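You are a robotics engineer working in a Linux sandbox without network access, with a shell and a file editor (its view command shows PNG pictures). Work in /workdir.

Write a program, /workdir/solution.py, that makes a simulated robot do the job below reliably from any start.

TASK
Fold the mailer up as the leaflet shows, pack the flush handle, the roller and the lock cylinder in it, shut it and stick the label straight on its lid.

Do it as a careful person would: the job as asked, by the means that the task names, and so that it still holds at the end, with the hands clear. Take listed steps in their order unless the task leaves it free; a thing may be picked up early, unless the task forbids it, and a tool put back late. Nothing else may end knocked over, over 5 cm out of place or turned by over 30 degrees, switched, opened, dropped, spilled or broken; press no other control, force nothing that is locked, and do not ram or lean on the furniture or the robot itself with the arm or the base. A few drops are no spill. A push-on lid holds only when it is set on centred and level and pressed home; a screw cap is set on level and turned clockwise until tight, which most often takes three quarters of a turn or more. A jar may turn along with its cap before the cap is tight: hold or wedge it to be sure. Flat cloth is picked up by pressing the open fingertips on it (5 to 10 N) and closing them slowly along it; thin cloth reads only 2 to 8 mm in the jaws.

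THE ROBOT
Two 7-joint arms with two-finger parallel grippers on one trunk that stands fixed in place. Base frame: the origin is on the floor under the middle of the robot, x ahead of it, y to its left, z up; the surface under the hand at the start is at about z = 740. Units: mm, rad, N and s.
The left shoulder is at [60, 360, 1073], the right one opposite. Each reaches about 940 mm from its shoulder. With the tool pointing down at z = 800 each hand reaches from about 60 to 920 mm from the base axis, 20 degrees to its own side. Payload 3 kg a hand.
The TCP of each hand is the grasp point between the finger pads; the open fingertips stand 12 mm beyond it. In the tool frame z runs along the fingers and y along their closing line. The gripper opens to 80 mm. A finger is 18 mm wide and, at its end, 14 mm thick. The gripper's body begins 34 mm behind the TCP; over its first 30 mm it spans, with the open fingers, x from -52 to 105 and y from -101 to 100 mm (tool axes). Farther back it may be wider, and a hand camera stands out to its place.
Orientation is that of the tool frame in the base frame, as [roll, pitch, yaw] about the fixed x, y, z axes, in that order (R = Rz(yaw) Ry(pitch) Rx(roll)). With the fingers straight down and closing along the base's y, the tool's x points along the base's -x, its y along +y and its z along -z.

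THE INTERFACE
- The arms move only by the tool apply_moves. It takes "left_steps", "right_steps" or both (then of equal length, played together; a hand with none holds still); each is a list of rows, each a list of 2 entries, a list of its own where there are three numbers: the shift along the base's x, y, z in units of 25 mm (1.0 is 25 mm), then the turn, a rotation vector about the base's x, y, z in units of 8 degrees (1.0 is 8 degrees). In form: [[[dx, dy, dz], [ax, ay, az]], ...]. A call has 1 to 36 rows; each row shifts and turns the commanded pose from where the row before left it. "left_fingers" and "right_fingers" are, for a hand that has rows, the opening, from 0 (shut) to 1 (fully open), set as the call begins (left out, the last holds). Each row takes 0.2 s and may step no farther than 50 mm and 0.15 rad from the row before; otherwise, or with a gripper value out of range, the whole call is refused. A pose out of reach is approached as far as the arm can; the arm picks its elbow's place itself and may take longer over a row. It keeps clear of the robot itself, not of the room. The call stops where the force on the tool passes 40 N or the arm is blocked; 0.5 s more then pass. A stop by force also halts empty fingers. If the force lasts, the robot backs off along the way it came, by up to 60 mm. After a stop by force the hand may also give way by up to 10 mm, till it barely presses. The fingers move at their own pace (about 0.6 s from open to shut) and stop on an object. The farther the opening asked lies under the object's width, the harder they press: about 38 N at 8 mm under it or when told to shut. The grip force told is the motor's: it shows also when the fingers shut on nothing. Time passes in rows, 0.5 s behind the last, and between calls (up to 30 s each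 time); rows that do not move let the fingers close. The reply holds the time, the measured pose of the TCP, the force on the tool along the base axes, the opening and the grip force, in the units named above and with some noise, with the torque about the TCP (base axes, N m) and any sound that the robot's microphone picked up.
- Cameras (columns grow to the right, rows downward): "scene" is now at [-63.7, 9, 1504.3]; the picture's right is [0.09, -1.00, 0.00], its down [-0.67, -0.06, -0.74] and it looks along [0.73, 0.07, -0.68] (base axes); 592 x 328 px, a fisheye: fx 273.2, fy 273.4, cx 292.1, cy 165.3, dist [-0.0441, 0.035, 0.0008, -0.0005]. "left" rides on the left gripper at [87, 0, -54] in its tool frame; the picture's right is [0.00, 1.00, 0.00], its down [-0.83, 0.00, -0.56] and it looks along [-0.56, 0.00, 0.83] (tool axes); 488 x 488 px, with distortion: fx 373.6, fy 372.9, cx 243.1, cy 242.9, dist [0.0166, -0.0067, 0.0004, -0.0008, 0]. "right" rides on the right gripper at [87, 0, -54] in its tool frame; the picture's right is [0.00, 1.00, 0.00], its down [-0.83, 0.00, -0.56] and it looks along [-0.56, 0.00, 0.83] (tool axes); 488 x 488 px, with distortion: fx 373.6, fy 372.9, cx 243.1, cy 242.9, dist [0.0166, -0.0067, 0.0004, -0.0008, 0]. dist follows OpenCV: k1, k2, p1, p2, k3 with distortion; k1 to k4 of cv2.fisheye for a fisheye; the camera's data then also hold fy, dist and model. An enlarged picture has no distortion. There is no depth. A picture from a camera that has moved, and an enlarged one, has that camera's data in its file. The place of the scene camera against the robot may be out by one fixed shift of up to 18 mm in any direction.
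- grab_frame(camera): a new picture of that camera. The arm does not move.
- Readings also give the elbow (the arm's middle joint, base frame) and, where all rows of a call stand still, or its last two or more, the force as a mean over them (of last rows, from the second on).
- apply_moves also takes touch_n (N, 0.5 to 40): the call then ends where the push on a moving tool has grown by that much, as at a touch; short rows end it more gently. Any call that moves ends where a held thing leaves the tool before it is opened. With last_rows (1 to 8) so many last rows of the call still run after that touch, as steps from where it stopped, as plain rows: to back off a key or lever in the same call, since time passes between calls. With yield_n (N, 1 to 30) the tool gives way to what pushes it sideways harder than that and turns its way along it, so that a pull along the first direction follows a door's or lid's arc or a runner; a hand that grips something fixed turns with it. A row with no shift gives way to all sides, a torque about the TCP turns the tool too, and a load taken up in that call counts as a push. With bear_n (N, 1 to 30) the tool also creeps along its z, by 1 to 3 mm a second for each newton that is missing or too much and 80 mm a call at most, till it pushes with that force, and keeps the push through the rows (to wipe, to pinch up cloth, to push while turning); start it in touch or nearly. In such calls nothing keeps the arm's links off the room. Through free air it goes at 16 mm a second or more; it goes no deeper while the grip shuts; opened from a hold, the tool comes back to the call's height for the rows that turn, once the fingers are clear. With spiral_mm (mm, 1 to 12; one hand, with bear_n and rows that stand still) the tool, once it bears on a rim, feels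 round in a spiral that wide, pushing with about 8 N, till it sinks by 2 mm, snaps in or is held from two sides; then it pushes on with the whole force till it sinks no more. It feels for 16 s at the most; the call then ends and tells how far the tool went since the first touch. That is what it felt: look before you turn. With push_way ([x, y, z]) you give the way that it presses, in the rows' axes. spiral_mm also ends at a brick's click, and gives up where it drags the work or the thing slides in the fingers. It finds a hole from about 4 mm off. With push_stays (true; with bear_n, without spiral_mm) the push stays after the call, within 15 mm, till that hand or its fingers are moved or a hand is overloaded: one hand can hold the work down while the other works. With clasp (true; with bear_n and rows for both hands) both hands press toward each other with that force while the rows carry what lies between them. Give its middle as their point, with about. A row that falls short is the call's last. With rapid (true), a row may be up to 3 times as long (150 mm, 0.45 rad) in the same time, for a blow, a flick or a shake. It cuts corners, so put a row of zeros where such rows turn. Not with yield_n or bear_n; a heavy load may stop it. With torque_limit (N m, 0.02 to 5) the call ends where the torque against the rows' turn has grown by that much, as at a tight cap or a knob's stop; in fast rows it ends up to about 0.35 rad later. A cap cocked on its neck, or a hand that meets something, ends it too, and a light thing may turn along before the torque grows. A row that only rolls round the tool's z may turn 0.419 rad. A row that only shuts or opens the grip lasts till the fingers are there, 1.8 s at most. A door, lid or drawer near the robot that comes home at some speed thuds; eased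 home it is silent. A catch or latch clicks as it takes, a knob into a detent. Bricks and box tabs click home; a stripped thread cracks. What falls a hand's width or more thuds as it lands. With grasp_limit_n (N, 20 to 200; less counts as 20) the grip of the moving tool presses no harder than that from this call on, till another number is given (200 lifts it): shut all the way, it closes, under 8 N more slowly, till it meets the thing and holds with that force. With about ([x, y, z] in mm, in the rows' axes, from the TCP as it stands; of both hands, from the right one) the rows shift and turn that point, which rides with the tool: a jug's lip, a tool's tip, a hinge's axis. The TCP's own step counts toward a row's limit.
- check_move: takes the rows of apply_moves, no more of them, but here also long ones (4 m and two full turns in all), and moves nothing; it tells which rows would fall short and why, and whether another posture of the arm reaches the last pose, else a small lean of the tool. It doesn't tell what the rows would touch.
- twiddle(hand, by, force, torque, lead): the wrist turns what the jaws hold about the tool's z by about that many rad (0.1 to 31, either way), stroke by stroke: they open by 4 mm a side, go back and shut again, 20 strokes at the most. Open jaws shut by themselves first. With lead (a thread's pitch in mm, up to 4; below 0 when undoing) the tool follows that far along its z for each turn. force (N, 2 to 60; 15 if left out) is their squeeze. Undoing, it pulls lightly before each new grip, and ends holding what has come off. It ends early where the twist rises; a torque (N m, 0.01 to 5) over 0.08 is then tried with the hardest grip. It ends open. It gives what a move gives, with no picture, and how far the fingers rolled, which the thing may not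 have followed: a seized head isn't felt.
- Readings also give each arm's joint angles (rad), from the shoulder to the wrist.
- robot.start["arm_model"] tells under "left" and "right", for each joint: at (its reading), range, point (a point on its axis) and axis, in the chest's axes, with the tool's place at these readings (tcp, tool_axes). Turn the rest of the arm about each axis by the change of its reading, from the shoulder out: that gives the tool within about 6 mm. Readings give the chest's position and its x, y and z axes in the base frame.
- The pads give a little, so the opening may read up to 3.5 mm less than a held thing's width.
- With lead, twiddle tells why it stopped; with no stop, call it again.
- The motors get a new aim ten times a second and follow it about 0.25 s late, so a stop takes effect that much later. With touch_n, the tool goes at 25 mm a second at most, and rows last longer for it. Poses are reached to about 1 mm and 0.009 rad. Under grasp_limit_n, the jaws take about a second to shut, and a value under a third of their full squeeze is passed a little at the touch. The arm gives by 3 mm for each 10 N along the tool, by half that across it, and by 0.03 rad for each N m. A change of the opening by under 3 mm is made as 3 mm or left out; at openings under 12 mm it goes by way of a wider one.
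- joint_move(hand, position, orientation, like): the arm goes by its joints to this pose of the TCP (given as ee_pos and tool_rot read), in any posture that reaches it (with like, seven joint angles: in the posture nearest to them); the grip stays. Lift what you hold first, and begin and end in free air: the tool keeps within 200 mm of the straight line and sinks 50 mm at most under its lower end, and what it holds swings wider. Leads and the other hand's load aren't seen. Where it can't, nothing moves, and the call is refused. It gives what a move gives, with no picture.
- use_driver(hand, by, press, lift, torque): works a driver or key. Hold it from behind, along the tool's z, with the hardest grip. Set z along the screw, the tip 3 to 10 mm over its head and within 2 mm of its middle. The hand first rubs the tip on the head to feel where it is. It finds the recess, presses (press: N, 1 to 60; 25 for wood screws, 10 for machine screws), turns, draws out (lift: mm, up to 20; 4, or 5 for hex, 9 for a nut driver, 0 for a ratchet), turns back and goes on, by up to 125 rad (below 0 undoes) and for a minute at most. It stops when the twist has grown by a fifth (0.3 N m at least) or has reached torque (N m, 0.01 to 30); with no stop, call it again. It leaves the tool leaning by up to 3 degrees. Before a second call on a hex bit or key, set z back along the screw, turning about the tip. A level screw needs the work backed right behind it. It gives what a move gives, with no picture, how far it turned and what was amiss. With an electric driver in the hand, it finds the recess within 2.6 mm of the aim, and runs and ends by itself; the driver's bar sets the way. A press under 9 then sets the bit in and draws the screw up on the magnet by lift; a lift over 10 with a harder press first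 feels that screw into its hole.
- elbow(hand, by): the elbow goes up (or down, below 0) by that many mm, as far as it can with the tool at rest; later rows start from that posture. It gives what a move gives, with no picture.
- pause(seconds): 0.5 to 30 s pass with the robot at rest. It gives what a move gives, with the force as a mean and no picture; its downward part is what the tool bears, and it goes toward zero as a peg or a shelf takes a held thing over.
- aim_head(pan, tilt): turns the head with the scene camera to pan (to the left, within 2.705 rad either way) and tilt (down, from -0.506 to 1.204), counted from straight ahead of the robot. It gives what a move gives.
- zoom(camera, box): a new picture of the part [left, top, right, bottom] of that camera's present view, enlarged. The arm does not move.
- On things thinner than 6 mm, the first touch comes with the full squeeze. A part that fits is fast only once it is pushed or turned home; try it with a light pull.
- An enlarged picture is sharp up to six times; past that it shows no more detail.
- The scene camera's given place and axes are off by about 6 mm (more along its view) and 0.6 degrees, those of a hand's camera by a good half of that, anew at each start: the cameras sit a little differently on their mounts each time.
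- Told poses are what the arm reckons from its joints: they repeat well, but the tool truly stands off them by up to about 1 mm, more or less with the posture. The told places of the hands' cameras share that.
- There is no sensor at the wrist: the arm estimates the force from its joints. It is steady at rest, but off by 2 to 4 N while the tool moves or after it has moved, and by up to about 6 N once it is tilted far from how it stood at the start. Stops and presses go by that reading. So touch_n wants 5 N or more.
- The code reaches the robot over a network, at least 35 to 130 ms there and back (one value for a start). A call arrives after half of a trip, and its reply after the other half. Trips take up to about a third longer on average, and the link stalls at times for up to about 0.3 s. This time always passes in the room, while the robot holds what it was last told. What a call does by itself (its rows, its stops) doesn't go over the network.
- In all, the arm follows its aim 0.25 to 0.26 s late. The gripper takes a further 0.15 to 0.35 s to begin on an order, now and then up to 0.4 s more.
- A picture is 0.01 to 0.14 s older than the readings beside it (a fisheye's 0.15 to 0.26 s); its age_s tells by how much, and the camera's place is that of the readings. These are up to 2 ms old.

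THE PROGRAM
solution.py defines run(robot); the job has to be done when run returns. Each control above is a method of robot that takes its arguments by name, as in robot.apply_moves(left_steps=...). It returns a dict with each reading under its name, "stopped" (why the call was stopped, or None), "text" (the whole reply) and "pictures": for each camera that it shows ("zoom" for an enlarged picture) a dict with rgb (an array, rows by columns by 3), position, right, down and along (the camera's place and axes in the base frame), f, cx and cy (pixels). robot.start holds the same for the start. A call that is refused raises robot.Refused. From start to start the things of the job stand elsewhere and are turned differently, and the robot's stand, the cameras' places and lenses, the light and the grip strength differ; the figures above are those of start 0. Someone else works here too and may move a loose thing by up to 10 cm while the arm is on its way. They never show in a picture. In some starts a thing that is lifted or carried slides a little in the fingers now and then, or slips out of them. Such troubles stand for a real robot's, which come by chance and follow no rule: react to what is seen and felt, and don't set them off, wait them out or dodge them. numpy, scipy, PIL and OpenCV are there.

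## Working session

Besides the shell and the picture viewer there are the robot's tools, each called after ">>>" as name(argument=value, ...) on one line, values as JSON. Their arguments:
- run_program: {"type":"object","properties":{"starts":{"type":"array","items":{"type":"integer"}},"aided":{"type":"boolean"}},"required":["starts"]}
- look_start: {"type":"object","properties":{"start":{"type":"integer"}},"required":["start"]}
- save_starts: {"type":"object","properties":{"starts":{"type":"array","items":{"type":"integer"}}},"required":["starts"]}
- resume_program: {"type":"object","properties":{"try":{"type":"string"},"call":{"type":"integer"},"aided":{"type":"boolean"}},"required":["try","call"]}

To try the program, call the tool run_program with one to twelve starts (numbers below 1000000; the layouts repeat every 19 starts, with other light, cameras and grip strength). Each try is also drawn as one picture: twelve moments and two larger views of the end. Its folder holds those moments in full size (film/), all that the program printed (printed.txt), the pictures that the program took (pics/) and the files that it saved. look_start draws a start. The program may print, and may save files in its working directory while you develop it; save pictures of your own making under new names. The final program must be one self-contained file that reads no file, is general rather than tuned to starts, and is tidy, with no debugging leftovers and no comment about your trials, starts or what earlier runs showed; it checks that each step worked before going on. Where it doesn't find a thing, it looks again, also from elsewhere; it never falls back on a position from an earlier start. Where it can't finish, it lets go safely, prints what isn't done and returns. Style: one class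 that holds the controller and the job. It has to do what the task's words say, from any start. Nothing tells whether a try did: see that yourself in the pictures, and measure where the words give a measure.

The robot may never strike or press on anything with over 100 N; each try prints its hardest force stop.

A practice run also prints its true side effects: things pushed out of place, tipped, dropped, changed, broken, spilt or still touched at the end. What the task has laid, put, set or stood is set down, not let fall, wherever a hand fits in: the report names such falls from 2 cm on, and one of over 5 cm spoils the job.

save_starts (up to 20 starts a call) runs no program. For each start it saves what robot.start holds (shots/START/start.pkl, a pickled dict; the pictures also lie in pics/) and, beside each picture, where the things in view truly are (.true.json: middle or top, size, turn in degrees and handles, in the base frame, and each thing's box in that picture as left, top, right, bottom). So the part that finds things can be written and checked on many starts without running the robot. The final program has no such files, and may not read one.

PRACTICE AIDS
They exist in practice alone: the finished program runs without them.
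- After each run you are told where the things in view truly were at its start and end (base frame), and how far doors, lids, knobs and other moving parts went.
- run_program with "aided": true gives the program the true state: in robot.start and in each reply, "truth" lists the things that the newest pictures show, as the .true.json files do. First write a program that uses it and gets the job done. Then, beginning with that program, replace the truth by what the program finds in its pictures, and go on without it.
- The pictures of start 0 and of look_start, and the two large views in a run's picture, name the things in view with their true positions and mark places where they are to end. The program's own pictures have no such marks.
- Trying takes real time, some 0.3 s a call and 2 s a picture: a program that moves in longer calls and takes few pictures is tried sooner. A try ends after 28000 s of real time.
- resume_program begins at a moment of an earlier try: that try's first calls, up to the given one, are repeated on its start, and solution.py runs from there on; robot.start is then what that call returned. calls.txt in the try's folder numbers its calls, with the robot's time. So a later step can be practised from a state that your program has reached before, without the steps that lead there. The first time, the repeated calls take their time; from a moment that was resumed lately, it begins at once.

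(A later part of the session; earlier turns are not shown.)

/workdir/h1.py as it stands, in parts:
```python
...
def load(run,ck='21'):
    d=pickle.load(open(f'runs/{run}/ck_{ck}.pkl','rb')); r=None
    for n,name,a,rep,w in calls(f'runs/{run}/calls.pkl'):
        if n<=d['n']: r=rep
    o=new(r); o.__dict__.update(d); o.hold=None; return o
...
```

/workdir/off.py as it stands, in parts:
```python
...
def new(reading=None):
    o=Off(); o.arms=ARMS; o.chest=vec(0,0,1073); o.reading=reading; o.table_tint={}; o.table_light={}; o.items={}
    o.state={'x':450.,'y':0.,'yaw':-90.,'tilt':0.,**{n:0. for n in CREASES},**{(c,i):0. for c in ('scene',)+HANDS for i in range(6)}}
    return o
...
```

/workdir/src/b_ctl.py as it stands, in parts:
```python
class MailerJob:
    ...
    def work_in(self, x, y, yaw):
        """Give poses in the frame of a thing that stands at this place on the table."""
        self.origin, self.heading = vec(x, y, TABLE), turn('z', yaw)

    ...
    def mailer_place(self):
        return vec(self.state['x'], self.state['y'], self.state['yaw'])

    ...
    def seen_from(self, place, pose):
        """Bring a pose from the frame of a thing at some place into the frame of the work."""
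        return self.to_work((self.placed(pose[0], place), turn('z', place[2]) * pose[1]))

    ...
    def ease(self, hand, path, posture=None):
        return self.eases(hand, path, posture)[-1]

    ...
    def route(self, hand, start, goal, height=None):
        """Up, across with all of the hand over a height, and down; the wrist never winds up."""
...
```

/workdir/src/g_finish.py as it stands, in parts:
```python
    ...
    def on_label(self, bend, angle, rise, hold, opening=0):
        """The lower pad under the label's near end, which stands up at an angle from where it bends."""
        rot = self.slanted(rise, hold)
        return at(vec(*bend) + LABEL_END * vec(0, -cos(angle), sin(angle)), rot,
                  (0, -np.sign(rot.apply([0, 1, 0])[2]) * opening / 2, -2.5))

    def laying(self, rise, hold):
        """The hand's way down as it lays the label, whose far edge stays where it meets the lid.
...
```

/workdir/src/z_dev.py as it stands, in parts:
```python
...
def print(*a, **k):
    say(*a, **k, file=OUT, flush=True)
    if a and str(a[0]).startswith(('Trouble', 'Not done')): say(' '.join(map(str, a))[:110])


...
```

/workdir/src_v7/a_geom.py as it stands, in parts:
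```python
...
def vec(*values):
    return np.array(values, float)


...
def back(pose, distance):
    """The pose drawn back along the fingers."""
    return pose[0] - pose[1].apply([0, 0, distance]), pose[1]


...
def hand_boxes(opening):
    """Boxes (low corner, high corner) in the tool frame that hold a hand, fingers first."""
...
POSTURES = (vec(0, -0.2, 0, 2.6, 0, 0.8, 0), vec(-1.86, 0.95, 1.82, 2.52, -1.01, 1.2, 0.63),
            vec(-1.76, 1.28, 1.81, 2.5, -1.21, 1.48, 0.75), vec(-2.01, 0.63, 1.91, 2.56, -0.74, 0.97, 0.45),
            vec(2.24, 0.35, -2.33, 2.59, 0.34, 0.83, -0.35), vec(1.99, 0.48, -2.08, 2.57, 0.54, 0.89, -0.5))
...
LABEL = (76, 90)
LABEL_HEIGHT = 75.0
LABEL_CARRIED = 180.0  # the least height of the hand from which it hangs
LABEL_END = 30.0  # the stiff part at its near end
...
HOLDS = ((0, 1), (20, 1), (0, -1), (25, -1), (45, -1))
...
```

```bash
cd /workdir && cat src/e_open.py
```

```text
    # ---- taking stock

    def view_from(self, hand, target, rot, distance):
        """A picture by a hand's camera that looks at a point from a distance."""
        self.travel({hand: at(target, rot, CAMERA_PLACE + distance * CAMERA_VIEW)})
        return self.picture(hand)

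    def survey(self):
        """Find the flat blank, and measure on it how the three cameras sit on their mounts."""
        mounts = {(hand, i): 3.5 if i < 3 else 0.35 for hand in HANDS for i in range(6)}
        head = {('scene', i): 20 if i < 3 else 0.8 for i in range(6)}
        place = {'x': 10, 'y': 10, 'yaw': 4}
        self.state.update(dict.fromkeys([*mounts, *head], 0.0))
        self.take(self.robot.aim_head(pan=-0.1, tilt=0.95))
        self.park(*HANDS)
        self.overview = self.picture('scene')
        self.learn_tint(self.overview)
        found = self.search_mailer(self.overview, range(0, 360, 5))
        views = []
        for hand in HANDS:
            for roll in (-55, 55):
                self.work_in(*self.placed([0, 50, 0], self.mailer_place())[:2], -90)
                views.append(self.view_from(hand, (0, 0, 0), turn('z', roll * SIDE[hand]) * turn('x', -20) * ACROSS, 420))
                if roll < 0:
                    self.learn_tint(views[-1])
                    found = self.search_mailer(views[-1], self.state['yaw'] + (vec(-4, 0, 4) if found else np.arange(0, 360, 5)))
            self.park(hand)
        self.fit(views, {**place, **mounts}, (14, 8, 4, 2))
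        true = dict(self.state)
        views.append(self.mailer_picture(70))
        self.search_mailer(views[-1], [true['yaw']])
        shift = vec(true['x'] - self.state['x'], true['y'] - self.state['y'], 0) @ views[-1]['axes']
        self.state = {**true, **{('scene', i): shift[i] for i in range(3)}}
        self.fit(views[-1:], head, (14, 8, 4))
        self.fit(views, {**place, **mounts, **head}, (3, 2, 2))
        if min(self.fit([view], {'x': 0.1}, (3,)) for view in views) < 0.35:
            raise Trouble('the pictures do not agree on the blank')
        self.learn_backdrop(self.table_picture())

    def look(self, changed=(), more=()):
        """Measure where the mailer is and how it is folded, with more pictures if there are any."""
        before = dict(self.state)
        for reach, least in ((0, 0.62), (45, 0.45), (180, 0.55)):
            if reach:
                self.search_mailer(self.mailer_picture(160), before['yaw'] + np.arange(-reach, reach + 1, 3))
            if self.measure([self.mailer_picture(), *more], changed) >= least:
                return self.work_on_mailer()
            self.state = dict(before)
        raise Trouble('the mailer does not look as it should')

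    def unmoved(self):
        """Whether the mailer is where it was, as far as a new picture shows it."""
        before, place = dict(self.state), self.mailer_place()
        view = self.mailer_picture()
        pixels = project(self.corrected(view), rim_points(panel_frames(self.state)))[0]
        if sample(np.uint8(view['hidden']), pixels[None]).mean() > 0.8:
            return True
        share = self.fit([view], {'x': 5, 'y': 5, 'yaw': 2}, (10, 5, 3))
        drift = apart(self.mailer_place(), place)
        self.state = before
        return share > 0.55 and drift < 5

    def approach(self, paths, jaws=None):
        """Travel to the mailer; unless another hand holds it, see that it is still there."""
        self.travel(paths, jaws)
        if all(hand in paths or self.parked(hand) for hand in HANDS) and not self.unmoved():
            place = self.mailer_place()
            self.park(*paths)
            self.look()
            if apart(self.mailer_place(), place) > 15:
                raise Trouble('the mailer has been moved')
            self.travel(paths)

    def table_picture(self):
        return self.picture('scene', corners((220, -620, TABLE), (840, 440, TABLE)))

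    def seek(self, name, find, hand):
        """Look for a thing with the head's camera, then with a hand's from several places."""
        self.park(*HANDS)
        place = find(self.table_picture())
        for x, y in ((450, 320), (680, 320), (500, 0)):
            if place is None:
                point, rot = self.to_work((vec(x, -SIDE[hand] * y, TABLE), turn('y', 20) * NEUTRAL))
                place = find(self.view_from(hand, point, rot, 420))
                self.park(hand)
        if place is None:
            raise Trouble(f'the {name} is not in sight')
        return place

    def seek_label(self):
        self.label = self.seek('label', partial(self.find_label, height=LABEL_HEIGHT), 'right')

    def seek_item(self, name):
        self.items[name] = self.seek(name, partial(self.find_item, name=name, likely=self.open_ground()), 'left')

    def find_things(self):
        """Find the label and the items, and map the free part of the table."""
        self.seek_label()
        self.overview = self.picture('scene')
        self.map_table(self.overview)
        for name in ITEMS:
            self.seek_item(name)
        self.map_table(self.overview)

    def open_ground(self):
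        """The spots in the left arm's reach where an item may lie: on the free table or in its small gaps."""
        in_reach = np.linalg.norm(MAP - self.arms['left']['point'][0][:2], axis=-1) < 810
        return (self.room > -22) & (MAP[..., 0] > self.edge) & in_reach & ~self.feeder(10)

    # ---- making room

    def make_room(self):
        """Clear the blank's way, and turn it so that its lid points away from the robot."""
        self.find_things()
        way, self.work = self.plan_places()
        self.stage = way[-1]
        self.clear_way(way, self.work)
        self.slide_blank(way)
        if apart(self.mailer_place(), self.stage) > 20:
            raise Trouble('the blank did not get to its place')

    def hand_room(self, pose):
        """How far a hand that works low down keeps from the things that must stay."""
        position, rot = pose
        return self.least(self.head_room, position + rot.apply(HAND_POINTS))

    def best_place(self, places, needs, cost):
        """Of places for the mailer, a cheap one that leaves room for it and the hands."""
        def worth(place):
            room = min(self.least(self.room, self.placed(BLANK_POINTS, place)),
                       self.least(self.head_room, self.placed(needs, place)))
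            return 20 * min(room, 10) - cost(place)
        return max(places, key=worth)

    def plan_places(self):
        """Choose where the first fold is made, where the rest, and the blank's way there."""
        start = self.mailer_place()
        front = self.edge + 84
        places = [vec(x, y, -90) for x in np.arange(front, max(front, 475) + 1, 10) for y in range(-200, 141, 10)]
        work = self.best_place(places, WORK_LANES, lambda p: abs(p[0] - 458) + 0.5 * abs(p[1] + 18))
        places = [vec(max(work[0] + dx, front), y, yaw) for dx in (-40, 0, 40) for y in range(-160, 171, 10)
                  for yaw in range(-120, -59, 10)]
        if abs(wrap(start[2] + 90)) < 30 and start[0] > work[0] - 45:
            places.append(start)
        stage = self.best_place(places, SQUEEZE_LANES, lambda p: 0.5 * (
            np.linalg.norm(p[:2] - work[:2]) + 3 * abs(p[2] + 90) + 120 * (p is not start)))
        if stage is start:
            return [start], work
        first, last = (vec(*self.placed(PIVOT, place)[:2], place[2]) for place in (start, stage))
        last[2] = first[2] + wrap(last[2] - first[2])
        vias = [first[:2] + (dx, dy) for dx in range(-120, 121, 20) for dy in range(-120, 161, 20)]
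        ways = [[first, last]] + [[first, vec(*via, first[2]), vec(*via, last[2]), last]
                                  for via in vias if via[0] > self.edge + 130]

        def worth(way):
            room = np.array([self.least(self.room, self.placed(BLANK_POINTS, p)) for p in self.along(way)])
            length = np.linalg.norm(np.diff(way, axis=0)[:, :2], axis=1).sum()
            return 20 * min(room.min(), room[0], 14) + 20 * np.minimum(room, 14).mean() - 0.3 * length

        return self.along(max(ways, key=worth)), work

    def along(self, way):
        """The places of the blank as its pivot goes through some places, in short steps."""
        steps = [way[0]]
        for start, end in zip(way, way[1:]):
            count = int(np.ceil(max(np.linalg.norm((end - start)[:2]) / 20, abs(end[2] - start[2]) / 5)))
            steps += list(np.linspace(start, end, count + 1)[1:])
        return [vec(*self.placed(-PIVOT, step)[:2], step[2]) for step in steps]

    def grasps(self, name, place, lean=0):
        """The two ways to take an item at a place, in the base frame, the easier for the wrist first."""
        _, lengthwise, offset = GRIPS[name]
        poses = []
        for half in (0, 180):
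            camera = turn('z', place[2] + half + 90 * lengthwise).apply([1, 0, 0])
            poses.append(at(vec(*place[:2], TABLE + 5 + lean / 18) + offset * camera,
                            axes(sin(lean) * camera - (0, 0, cos(lean)), camera)))
        return sorted(poses, key=lambda pose: pose[1].apply([1, 0, 0]) @ vec(1, -1, 0))

    def grasp_room(self, name, pose):
        """How far the hand that takes an item keeps from the other things."""
        half = min(GRIPS[name][0] + 16, 80) / 2
        fingers = pose[0] + pose[1].apply([(x, s * y, 0) for x in (-10, 0, 10)
                                          for y in (half, half + 8, half + 16) for s in (-1, 1)])
        gaps = [self.hand_room(pose)]
        for other, place in self.items.items():
            if other != name:
                local = turn('z', -place[2]).apply(fingers - (*place[:2], 0))[:, :2]
                gaps.append((np.abs(local) - item_extent(other)).max(1).min())
        return min(gaps)

    def item_room(self, field, name, place):
        x, y = item_extent(name)
        return self.least(field, self.placed([(u, v, 0) for u in (-x, 0, x) for v in (-y, y)], place))

    def cramped(self, name):
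        """Whether an item lies too near the shoulder for an upright hand."""
        return all(np.linalg.norm(self.from_shoulder('left', pose)) < 325 for pose in self.grasps(name, self.items[name]))

    def keep_free(self, *areas):
        """Map how far each spot is from some areas, each the hull of points at a place."""
        taken = np.zeros(MAP.shape[:2], np.uint8)
        for points, place in areas:
            self.paint(taken, self.placed(points, place))
        self.off_way = CELL * cv2.distanceTransform(1 - taken, cv2.DIST_L2, 5)

    def clear_way(self, way, work):
        """Move aside the items that lie where the blank or the hands will pass."""
        carry = np.linspace(way[-1], vec(*work[:2], way[-1][2] + wrap(work[2] - way[-1][2])), 6)
        lanes = ((-300, -45), (300, 30)), ((-215, 0), (215, 190)), ((-150, -215), (150, 0))
        self.keep_free(*((BLANK, place) for place in (*way, *carry)), (lattice((-295, -25), (295, 25)), way[-1]),
                       *((lattice(*lane), work) for lane in lanes))

        def handiness(name):
            room = max(self.grasp_room(name, pose) for pose in self.grasps(name, self.items[name]))
            return min(room, 10) + 0.01 * self.items[name][0]

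        for _ in range(2 * len(ITEMS)):
            blocking = [name for name, place in self.items.items() if self.item_room(self.off_way, name, place) < 10]
            if not blocking:
                return
            self.set_aside(max(blocking, key=handiness))
        raise Trouble('items are still in the way of the blank')

    def spare_place(self, name, lean):
        """A place for an item that is out of the way and easy to take it from."""
        def footprint(item, place):
            return self.placed(lattice(-item_extent(item), item_extent(item), 15), place)

        def worth(place):
            off_way = self.item_room(self.off_way, name, place)
            room = min(off_way, self.item_room(self.room, name, place) + 6)
            if room < 14:
                return room - 1e5
            poses = [self.grasps(name, place, angle)[0] for angle in (0, lean)]
            stretches = [np.linalg.norm(self.from_shoulder('left', pose)) for pose in poses]
            gap = np.linalg.norm(footprint(name, place)[:, None] - others, axis=-1).min()
            return (np.interp(self.grasp_room(name, poses[0]), (-50, 0, 12), (-1500, 0, 96))
                    + np.interp(gap, (0, 28, 45), (-3000, 0, 60)) + 3 * min(off_way, 30)
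                    - np.interp(max(stretches), (670, 735, 835), (0, 200, 2000)) - 5 * max(390 - min(stretches), 0)
                    - 0.2 * np.linalg.norm(place[:2] - self.items[name][:2]))

        others = np.concatenate([footprint(*item) for item in self.items.items() if item[0] != name])
        return max((vec(x, y, yaw) for x in np.arange(self.edge + 40, 800, 20)
                    for y in np.arange(self.work[1], 460, 15) for yaw in range(0, 180, 30)), key=worth)

    def locate(self, name):
        """Find an item anew with the left hand's camera; returns how far off it was."""
        before = self.items[name]
        near = np.interp(np.linalg.norm(MAP - before[:2], axis=-1), (0, 125, 135), (1, 0.8, 0))
        place = self.find_item(self.picture('left'), name, near * self.open_ground())
        if place is None:
            self.seek_item(name)
            return np.inf
        self.items[name] = place
        return max(np.linalg.norm((place - before)[:2]), abs(wrap((place - before)[2], 180)))

    def pick(self, name, onward, lean=0):
        """Take an item off the table with the left hand, which then is to go on along a path."""
        width = GRIPS[name][0]
        opening = min(width + 16, 80)

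        def path(pose):
            return [back(pose, 100), pose, *onward(pose)]

        def nearest():
            return min(map(self.to_work, self.grasps(name, self.items[name], lean)),
                       key=lambda pose: (pose[1] * self.now('left')[1].inv()).magnitude())

        for _ in range(6):
            grasp = max(self.grasps(name, self.items[name], lean), key=lambda pose: (
                min(self.grasp_room(name, pose), 2) + 10 * self.best_ease('left', path(self.to_work(pose)))))
            self.travel({'left': path(self.to_work(grasp))}, {'left': opening})
            if self.locate(name) > 15:
                continue
            self.move({'left': back(nearest(), 40)})
            if self.locate(name) > 10:
                continue
            pose = nearest()
            self.move({'left': back(pose, 20)}, step=20)
            if self.move({'left': pose}, step=8, strict=False):
                self.move(jaws={'left': 0}, wait=3)
                if width - 3 < self.opening('left') < width + 3 + 16 * (name == 'roller'):
                    self.taken = pose
                    return self.carry([shifted(pose, dz=30)], 15)
            self.let_go('left', opening, 60)
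        raise Trouble(f'the {name} could not be taken')

    def carry(self, path, step=25):
        self.move({'left': path}, step=step, spin=0.1)
        if self.opening('left') < 10:
            raise Trouble('the item slipped out of the fingers')

    def set_down(self, pose):
        """Lower the item in hand until it is there or touches something."""
        self.move({'left': pose}, step=8, strict=False, touch_n=12)
        if self.now('left')[0][2] > pose[0][2] + 22:
            raise Trouble('something is in the way of the item')
        self.taken = None

    def set_aside(self, name):
        lean = 35 * self.cramped(name)
        place = self.spare_place(name, lean)
        goal = self.to_work(self.grasps(name, place, lean)[0])

        def onward(pose):
            return self.route('left', shifted(pose, dz=30), shifted(goal, dz=30), 28)

        self.pick(name, onward, lean)
        self.carry(onward(self.taken))
        self.set_down(shifted(goal, dz=1))
        self.items[name] = place
        self.let_go('left', min(self.opening('left') + 16, 80), 95)
        self.locate(name)

    def cage_pose(self, place, corner, roll, gap=0.0, dz=1.2):
        """Shut fingertips in a corner between an ear and a side flap of the blank at a place."""
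        half = np.abs(turn('z', roll).as_matrix()[:2, :2]) @ (14, 9) - 1.5 * abs(sin(2 * roll))
        point = (corner[0] * (156 + half[0] + gap), corner[1] * (57.5 + half[1] + gap), dz)
        return self.seen_from(place, at(point, turn('z', roll) * ACROSS))

    def cages(self, way):
        """Ways to hold the blank by two opposite corners and how far each takes it, the best first."""
        options = []
        for corner in itertools.product((-1, 1), repeat=2):
            line = np.degrees(np.arctan2(70 * corner[1], 168 * corner[0]))
            places = list(itertools.takewhile(lambda place: abs(wrap(place[2] + line - 90)) < 73, way))
            grips, eases = {}, {}
            for hand, own in zip(HANDS, (corner, (-corner[0], -corner[1]))):
                grips[hand] = [(own, roll) for roll in range(0, 360, 45)]
                eases[hand] = np.zeros((len(grips[hand]), len(places)))
                for row, grip in zip(eases[hand], grips[hand]):
                    path = list(itertools.takewhile(lambda pose: self.hand_room(self.to_base(pose)) > 4,
                                                    (self.cage_pose(place, *grip) for place in places)))
                    if len(path) > 1:
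                        row[:len(path)] = np.max([self.eases(hand, path, posture) for posture in POSTURES[:3]], 0)
                        row -= 0.15 * abs(sin(2 * grip[1]))
            for last in range(1, len(places)):
                ease = min(*(eases[hand][:, last].max() for hand in HANDS), 0.85)
                if ease > 0.25 and (last % 3 == 0 or last == len(places) - 1):
                    options.append((last / (len(way) - 1) + 0.3 * (last == len(way) - 1) + 2 * ease, last,
                                    {hand: grips[hand][eases[hand][:, last].argmax()] for hand in HANDS}))
        return [option[1:] for option in sorted(options, key=lambda option: -option[0])]

    def slide_blank(self, way):
        """Slide the flat blank along its way, caught between the fingertips of both hands."""
        def poses(places, gap, dz=1.2):
            return {hand: [self.cage_pose(place, *grips[hand], gap, dz) for place in places] for hand in HANDS}

        self.park(*HANDS)
        self.look()
        while len(way) > 1:
            if apart(self.mailer_place(), way[0]) > 25:
                raise Trouble('the blank is off its way')
            way = [self.mailer_place(), *way[1:]]
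            for last, grips in sorted(self.cages(way), key=lambda cage: self.tried.count(cage[1]))[:8]:
                paths = {hand: poses(way[:1], 6, 60)[hand] + poses(way[:last + 1], 0)[hand] for hand in HANDS}
                if all(self.suit(*pair) for pair in paths.items()) and self.can_reach(paths):
                    break
            else:
                raise Trouble('the hands cannot get round the blank')
            self.approach(paths, dict.fromkeys(HANDS, 0))
            self.tried.append(grips)
            self.move(poses([self.mailer_place()], 6, 10), step=20)
            self.move(poses([self.mailer_place()], 6), step=4)
            self.move(poses([self.mailer_place()], 2), step=4)
            self.move(poses(way[1:last + 1], 2), step=10, spin=0.06, wait=1)
            way, self.tried = way[last:], []
            self.move(poses(way[:1], 7), step=4)
            self.move(poses(way[:1], 7, 60), step=20)
            self.state.update(x=way[0][0], y=way[0][1], yaw=wrap(way[0][2]))
            self.park(*HANDS)
            self.look()
```

```bash
cd /workdir && cat h1.py && cat h4.py && ls runs 2>/dev/null | tail; ls -d *110* */*110* 2>/dev/null | head -20; cat > h8.py <<'E'
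from t import *
o=new(); o.work_in(0,0,0)
def pts(opening,boxes):
    out=[]
    for lo,hi in boxes:
        g=np.stack(np.meshgrid(*[np.linspace(a,b,9) for a,b in zip(lo,hi)]),-1).reshape(-1,3); out.append(g)
    return np.concatenate(out)
def clear(P,lo,hi):
    d=np.maximum(np.maximum(vec(*lo)-P,P-vec(*hi)),-99); return d.max(1).min()
for hold in ((0,1),(20,1),(25,-1),(45,-1),(-20,-1),(-25,-1),(-30,-1),(-35,-1),(-45,-1),(-25,1),(-45,1)):
    B=pts(0,hand_boxes(0)[4:]); r=[]
    for p,R in o.laying(64,hold)[3:]: r.append(clear(p+R.apply(B),(-110,-58,0),(110,58,62)))
    F=pts(0,hand_boxes(0)[:4]); f=[clear(p+R.apply(F),(-110,-58,0),(110,58,62)) for p,R in o.laying(64,hold)[3:]]
    q=[]
    for rise in (48,58):
        p,R=o.on_label((0,-19,65),0,rise,hold,80)
        q+= [clear(p+R.apply(B),(-60,-21,0),(60,97,75)),(p+R.apply(B))[:,2].min(),clear(p+R.apply(pts(80,hand_boxes(80)[:4])),(-60,-21,0),(60,97,75))]
    print(hold,np.round(r),np.round(f),np.round(q))
E
python3 h8.py
```

```text
from t import *
import re
runs="093_start38 098_start191 098_start401 098_start2112 093_start42 098_start632 093_start25 098_start900 098_start1547 098_start2289 103_start2499 093_start30 103_start2501 103_start2502 098_start1819 103_start2504 093_start35 098_start1974 103_start2507 103_start2506 103_start2490".split()
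def load(run,ck='21'):
    d=pickle.load(open(f'runs/{run}/ck_{ck}.pkl','rb')); r=None
    for n,name,a,rep,w in calls(f'runs/{run}/calls.pkl'):
        if n<=d['n']: r=rep
    o=new(r); o.__dict__.update(d); o.hold=None; return o
if __name__=='__main__':
  for run in runs[int(sys.argv[1])::2]:
    o=load(run)
    def on_end(rise, hold, share, opening, dy=0, dz=0):
        bend = (0, LABEL_END - LABEL[1] / 2 + dy, LABEL_HEIGHT + dz)
        return o.seen_from(o.label, o.on_label(bend, share * rise, rise, hold, opening))
    def path(rise, hold):
        under = on_end(rise, hold, 0, 80, -4, -10)
        return [back(under, 45), under, *(on_end(rise, hold, 1, 0, *shift) for shift in ((0, 0), (1, 12), (6, 30), (18, 55), (32, 90)))]
    res=[]; t0=time.time()
    for rise in (48,58,68):
      for hold in HOLDS:
        for k,p in enumerate(POSTURES):
          best=(-99,0)
          e0=o.ease('right',path(rise,hold),p)
          if e0>0.2:
            for lr in (52,64):
              P=path(rise,hold); L=o.laying(lr,hold); o.hold=hold; W=P+o.route('right',P[-1],L[0])+L[1:]; o.hold=None
              best=max(best,(o.ease('right',W,p),lr))
          res.append((best[0],e0,rise,hold,k,best[1]))
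    res.sort(key=lambda r:-min(r[0],.8)+r[2]/100)
    print(run,int(run.split('start')[1])%19,'m',o.mailer_place().round(),'l',o.label.round(),'%.0fs'%(time.time()-t0))
    print('    ',' | '.join('%.2f(%.2f) r%d %s p%d l%d'%r for r in res[:4]), 'n>.5:',sum(r[0]>.5 for r in res))
from t import *
for run in sorted(glob.glob('runs/10[6-9]_start*')+glob.glob('runs/11*_start*')):
    try: cs=calls(run+'/calls.pkl')
    except Exception: continue
    out=[]
    for n,name,k,r,w in cs:
        if w.startswith('peel_label') and k.get('touch_n')==12:
            R=Rotation.from_euler('xyz',r['right_tool_rot']); y=R.apply([0,1,0]); z=R.apply([0,0,1])
            rise=np.degrees(np.arccos(abs(y[2]))); sw=np.degrees(np.arccos(min(1,-z[2]/sin(rise))))
            out.append('%d/%d/%d p%s'%(round(rise),round(sw),np.sign(R.apply([1,0,0])[2]),np.round(r['right_ee_pos'][:2])))
    if out: print(run[5:],'L%d'%(int(run.split('start')[1])%19),out, 'Not done' in open(run+'/log.txt').read())
110_start3803
110_start3804
110_start3806
110_start3807
110_start3808
110_start3810
110_start3811
110_start3813
110_start3815
110_start3816
runs/110_start3800
runs/110_start3801
runs/110_start3803
runs/110_start3804
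runs/110_start3806
runs/110_start3807
runs/110_start3808
runs/110_start3810
runs/110_start3811
runs/110_start3813
runs/110_start3815
runs/110_start3816
(0, 1) [57. 45. 47. 31. 48.] [42. 28. 20.  0.  8.] [36. 48. 18. 32. 59. 20.]
(20, 1) [48. 40. 32. 17. 24.] [40. 26. 17. -2.  6.] [19. 41. 17. 17. 51. 18.]
(25, -1) [46. 40. 37. 20. 34.] [40. 26. 17. -2.  6.] [18. 38. 16. 16. 49. 18.]
(45, -1) [34. 31. 23.  4. 14.] [40. 26. 17. -2.  6.] [ 4. 29. 16.  3. 38. 18.]
(-20, -1) [48. 40. 32. 12. 20.] [40. 26. 17. -2.  6.] [19. 41. 17. 17. 51. 18.]
(-25, -1) [45. 31. 22.  3. 11.] [40. 26. 17. -2.  6.] [17. 38. 16. 12. 49. 18.]
(-30, -1) [35. 21. 12. -7.  3.] [40. 26. 17. -3.  6.] [12. 36. 16. 11. 46. 18.]
(-35, -1) [ 26.  12.   3. -14.  -5.] [39. 25. 17. -3.  6.] [11. 34. 16.  9. 44. 17.]
(-45, -1) [  9.  -5. -15. -28. -20.] [40. 26. 17. -2.  6.] [ 4. 29. 16.  3. 35. 18.]
(-25, 1) [46. 40. 37. 20. 34.] [40. 26. 17. -2.  6.] [18. 38. 16. 16. 49. 18.]
(-45, 1) [34. 31. 23.  4. 14.] [40. 26. 17. -2.  6.] [ 4. 29. 16.  3. 38. 18.]
```

```bash
cd /workdir && cat > i2.py <<'E'
from h1 import *
R=runs+['110_start3800','110_start3803','110_start3801','110_start3804']
for run in R[int(sys.argv[1])::2]:
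    try: o=load(run)
    except Exception as e: print(run,e); continue
    def on_end(rise, hold, share, opening, dy=0, dz=0):
        bend = (0, LABEL_END - LABEL[1] / 2 + dy, LABEL_HEIGHT + dz)
        return o.seen_from(o.label, o.on_label(bend, share * rise, rise, hold, opening))
    def path(rise, hold):
        under = on_end(rise, hold, 0, 80, -4, -10)
        return [back(under, 45), under, *(on_end(rise, hold, 1, 0, *shift) for shift in ((0, 0), (1, 12), (6, 30), (18, 55), (32, 90)))]
    line=[]
    for hand,holds in (('right',HOLDS),('left',((0,1),(0,-1),(-20,-1),(-25,1),(-45,1)))):
      for rise in (48,58):
        best=(-9,0,0,0,0)
        for hold in holds:
          for k,p in enumerate(POSTURES):
            e0=o.ease(hand,path(rise,hold),p)
            if e0>max(0.,best[0]):
              for lr in (52,64):
                P=path(rise,hold); L=o.laying(lr,hold); W=P+o.route(hand,P[-1],L[0],LABEL_CARRIED)+L[1:]
                best=max(best,(o.ease(hand,W,p),*hold,k,lr))
        line.append(hand[0]+'%d '%rise+'%5.2f (%d,%d) p%d l%d'%best)
    print('L%-2d'%(int(run.split('start')[1])%19),run[4:],o.label.round(),o.mailer_place().round()[:2],' | '.join(line),flush=True)
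E
(python3 i2.py 0 > /tmp/i2a.txt 2>&1 &) ; python3 i2.py 1 > /tmp/i2b.txt 2>&1; sleep 15; cat /tmp/i2a.txt /tmp/i2b.txt | sort
```

```text
L0  start38 [ 361. -404.  264.] [420. -35.] r48 -9.00 (0,0) p0 l0 | r58  0.21 (45,-1) p5 l64 | l48  0.73 (-20,-1) p2 l64 | l58  0.77 (-20,-1) p2 l64
L0  start3800 [ 362. -404.  264.] [431. -27.] r48 -9.00 (0,0) p0 l0 | r58  0.25 (45,-1) p5 l64 | l48  0.72 (-20,-1) p2 l64 | l58  0.76 (-20,-1) p2 l64
L1  start191 [ 480. -368.  278.] [412.  23.] r48  0.65 (45,-1) p5 l52 | r58  0.63 (45,-1) p0 l64 | l48  0.80 (-20,-1) p2 l64 | l58  0.85 (-20,-1) p2 l64
L1  start2490 [ 478. -368.  277.] [398.  23.] r48  0.65 (25,-1) p5 l52 | r58  0.66 (45,-1) p4 l64 | l48  0.80 (-20,-1) p2 l64 | l58  0.85 (-20,-1) p2 l64
L1  start3801 [ 479. -368.  277.] [406.  26.] r48  0.63 (25,-1) p5 l52 | r58  0.59 (25,-1) p5 l52 | l48  0.81 (-20,-1) p2 l64 | l58  0.86 (-20,-1) p2 l64
L10 start2499 [ 656. -439.  264.] [464. -28.] r48  1.00 (0,1) p1 l64 | r58  1.00 (0,1) p1 l64 | l48 -9.00 (0,0) p0 l0 | l58 -9.00 (0,0) p0 l0
L11 start30 [ 413. -525.  289.] [416. -28.] r48  0.72 (45,-1) p0 l64 | r58  0.73 (45,-1) p4 l52 | l48 -9.00 (0,0) p0 l0 | l58 -9.00 (0,0) p0 l0
L12 start2501 [ 429. -383.  269.] [426.  -1.] r48  0.77 (45,-1) p5 l52 | r58  0.72 (45,-1) p5 l52 | l48  0.83 (-20,-1) p2 l64 | l58  0.87 (-20,-1) p2 l64
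L13 start2502 [ 407. -413.  267.] [441. -18.] r48  0.85 (45,-1) p5 l52 | r58  0.78 (45,-1) p5 l52 | l48  0.65 (-20,-1) p2 l64 | l58  0.67 (-20,-1) p2 l64
L14 start1819 [ 406. -478.  290.] [409. -29.] r48  0.67 (25,-1) p5 l52 | r58  0.75 (45,-1) p4 l64 | l48 -5.10 (-20,-1) p0 l64 | l58 -9.00 (0,0) p0 l0
L15 start2504 [ 575. -396.  250.] [463. -27.] r48  1.00 (0,1) p1 l64 | r58  1.00 (0,1) p1 l64 | l48  0.40 (-45,1) p0 l64 | l58  0.24 (-45,1) p0 l64
L16 start35 [ 405. -498.  287.] [380. -29.] r48  0.81 (25,-1) p5 l52 | r58  0.74 (25,-1) p5 l52 | l48 -9.00 (0,0) p0 l0 | l58 -9.00 (0,0) p0 l0
L17 start1974 [ 480. -426.  287.] [406. -29.] r48  0.71 (45,-1) p4 l64 | r58  0.77 (45,-1) p4 l64 | l48  0.01 (-20,-1) p1 l64 | l58 -9.00 (0,0) p0 l0
L17 start2506 [ 479. -427.  287.] [405. -34.] r48  0.72 (45,-1) p4 l64 | r58  0.78 (45,-1) p4 l64 | l48  0.06 (-20,-1) p0 l64 | l58 -3.94 (-20,-1) p2 l52
L18 start2507 [ 619. -433.  305.] [462. -28.] r48  1.00 (0,1) p1 l64 | r58  1.00 (0,1) p1 l64 | l48 -9.00 (0,0) p0 l0 | l58 -9.00 (0,0) p0 l0
L2  start401 [ 640. -453.  271.] [474. -25.] r48  1.00 (0,1) p1 l64 | r58  1.00 (0,1) p1 l64 | l48 -9.00 (0,0) p0 l0 | l58 -9.00 (0,0) p0 l0
L3  start2112 [ 354. -404.  274.] [469. -25.] r48  0.48 (45,-1) p5 l64 | r58  0.68 (45,-1) p5 l52 | l48  0.55 (-20,-1) p2 l64 | l58  0.62 (-20,-1) p2 l64
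L3  start3803 [ 354. -406.  274.] [457. -21.] r48  0.53 (45,-1) p5 l64 | r58  0.73 (45,-1) p5 l52 | l48  0.52 (-20,-1) p2 l64 | l58  0.60 (-20,-1) p2 l64
L4  start3804 [ 499. -426.  301.] [504. -76.] r48  0.93 (45,-1) p1 l64 | r58  1.00 (20,1) p3 l64 | l48 -9.00 (0,0) p0 l0 | l58 -9.00 (0,0) p0 l0
L4  start42 [ 499. -427.  300.] [466. -24.] r48  0.83 (45,-1) p4 l52 | r58  0.91 (20,1) p3 l64 | l48 -9.00 (0,0) p0 l0 | l58 -9.00 (0,0) p0 l0
L5  start632 [ 475. -418.  300.] [438.   1.] r48  0.84 (45,-1) p4 l52 | r58  0.82 (45,-1) p4 l52 | l48 -9.00 (0,0) p0 l0 | l58  0.01 (-25,1) p0 l52
L6  start25 [ 478. -469.  242.] [404. -36.] r48  0.89 (45,-1) p5 l52 | r58  0.91 (45,-1) p5 l52 | l48  0.13 (-45,1) p0 l64 | l58 -1.38 (-45,1) p3 l64
L7  start900 [ 599. -317.  263.] [454.  60.] r48  1.00 (0,1) p1 l64 | r58  1.00 (0,1) p1 l64 | l48  1.00 (-20,-1) p2 l64 | l58  0.96 (-20,-1) p2 l64
L8  start1547 [ 606. -496.  279.] [447. -34.] r48  1.00 (0,1) p1 l64 | r58  1.00 (0,1) p1 l64 | l48 -9.00 (0,0) p0 l0 | l58 -9.00 (0,0) p0 l0
L9  start2289 [ 399. -529.  243.] [416. -49.] r48  0.79 (45,-1) p5 l64 | r58  0.87 (45,-1) p5 l64 | l48 -9.00 (0,0) p0 l0 | l58 -9.00 (0,0) p0 l0
```

```bash
cd /workdir && python3 h4.py; cat ed.py build.py; grep -n "self.hold\b" src/*.py; cat ms.sh
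```

```text
106_start1974 L17 ['48/25/1 p[ 457. -437.]'] False
107_start1974 L17 ['48/45/1 p[ 456. -437.]'] False
108_start1974 L17 ['48/45/1 p[ 456. -436.]'] False
109_start3000 L17 ['48/45/1 p[ 456. -437.]'] False
109_start3001 L18 ['48/0/-1 p[ 595. -451.]'] False
109_start3002 L0 ['68/45/1 p[ 335. -409.]', '68/45/1 p[ 334. -410.]', '68/45/1 p[ 334. -409.]', '67/45/1 p[ 335. -408.]', '68/45/1 p[ 334. -409.]', '68/45/1 p[ 336. -408.]'] True
109_start3004 L2 ['48/0/-1 p[ 617. -456.]'] False
109_start3005 L3 ['58/45/1 p[ 329. -406.]'] False
109_start3007 L5 ['48/45/1 p[ 450. -434.]'] False
109_start3009 L7 ['48/0/1 p[ 578. -315.]'] False
109_start3011 L9 ['48/45/1 p[ 378. -522.]'] False
109_start3012 L10 ['48/0/1 p[ 630. -437.]'] False
109_start3014 L12 ['48/45/1 p[ 400. -384.]'] False
109_start3016 L14 ['48/45/1 p[ 382. -492.]'] False
110_start3800 L0 ['68/45/1 p[ 342. -409.]', '68/45/1 p[ 354. -412.]', '58/45/1 p[ 365. -414.]', '48/45/1 p[ 373. -415.]', '48/45/1 p[ 385. -415.]'] True
110_start3801 L1 ['48/25/1 p[ 464. -371.]'] False
110_start3803 L3 ['68/45/1 p[ 345. -417.]'] False
110_start3804 L4 ['48/20/-1 p[ 482. -434.]'] False
110_start3806 L6 ['48/45/1 p[ 461. -464.]'] False
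110_start3807 L7 ['48/0/1 p[ 585. -314.]'] False
110_start3808 L8 ['48/0/1 p[ 590. -497.]'] False
110_start3810 L10 ['48/0/1 p[ 640. -440.]'] False
110_start3811 L11 ['48/45/1 p[ 397. -535.]'] False
110_start3813 L13 ['48/45/1 p[ 387. -415.]'] False
110_start3815 L15 ['48/1/-1 p[ 562. -391.]'] True
import glob
def rep(old,new,count=1):
    hits=[f for f in sorted(glob.glob('/workdir/src/*.py')) if old in open(f).read()]
    assert len(hits)==1 and open(hits[0]).read().count(old)==count,(hits,old[:60])
    s=open(hits[0]).read(); open(hits[0],'w').write(s.replace(old,new))
def block(start,end,new):
    hits=[f for f in sorted(glob.glob('/workdir/src/[a-g]*.py')) if start in open(f).read()]
    assert len(hits)==1,(hits,start)
    s=open(hits[0]).read(); i=s.index(start); j=s.index(end,i+1) if end else len(s)
    open(hits[0],'w').write(s[:i]+new+s[j:])
import sys,glob,base64,zlib,pickle
# build.py [run ckname] | build.py final
core=''.join(open(f).read() for f in sorted(glob.glob('/workdir/src/[a-g]_*.py')))
if sys.argv[1:]==['final']: s=core
else:
    ck=''
    if len(sys.argv)>2:
        f=glob.glob('/workdir/runs/%s/ck_%s.pkl'%(sys.argv[1],sys.argv[2]))[0]
        ck=base64.b64encode(zlib.compress(open(f,'rb').read())).decode(); print(f,'call',pickle.load(open(f,'rb'))['n'])
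    s=core+open('/workdir/src/z_dev.py').read()+'\nVERBOSE = False\n'+open('/workdir/exp.py').read()+'\nCHECKPOINT = %r\n'%ck
compile(s,'solution.py','exec'); open('/workdir/solution.py','w').write(s)
src/b_ctl.py:20:        self.hold = None  # how the label lies in the right hand
src/b_ctl.py:218:            height = max(self.mailer_points()[:, 2].max() - TABLE + 25, LABEL_CARRIED if self.hold else LABEL_HEIGHT + 25)
src/b_ctl.py:249:        if self.ease(hand, path) > (0.2 if self.hold else 0.95) and self.can_reach({hand: path}):
src/g_finish.py:207:        self.hold = hold
src/g_finish.py:215:        way = max((self.laying(slope, self.hold) for slope in (52, 58, 64)),
src/g_finish.py:236:            if self.hold is None or self.find_label(self.table_picture(), LABEL_HEIGHT) is not None:
src/g_finish.py:237:                self.hold = None
src/g_finish.py:242:        self.hold = None
src/g_finish.py:308:        hands = [hand for hand in HANDS if not self.parked(hand) and (hand == 'left' or self.hold is None)]
src/g_finish.py:338:            self.hold = None
export OMP_NUM_THREADS=1 OPENBLAS_NUM_THREADS=1
echo $@ | tr ' ' '\n' | xargs -P2 -I{} sh -c 'python3 mock.py {} 2>&1 | tail -1 | sed "s/^/{}: /"'
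for k in $@; do echo "== $k $(grep edge /tmp/mock/$k/log.txt | head -1) $(grep '  hold' /tmp/mock/$k/log.txt) $(tail -1 /tmp/mock/$k/log.txt)"; grep cages /tmp/mock/$k/log.txt | head -4 | cut -c1-80;  grep " suit " /tmp/mock/$k/log.txt | sed 's/:[0-9]*//g; s/travel < //; s/approach < //; s/pinch < //' | awk '$4<0.45' | cut -c1-110; done
```

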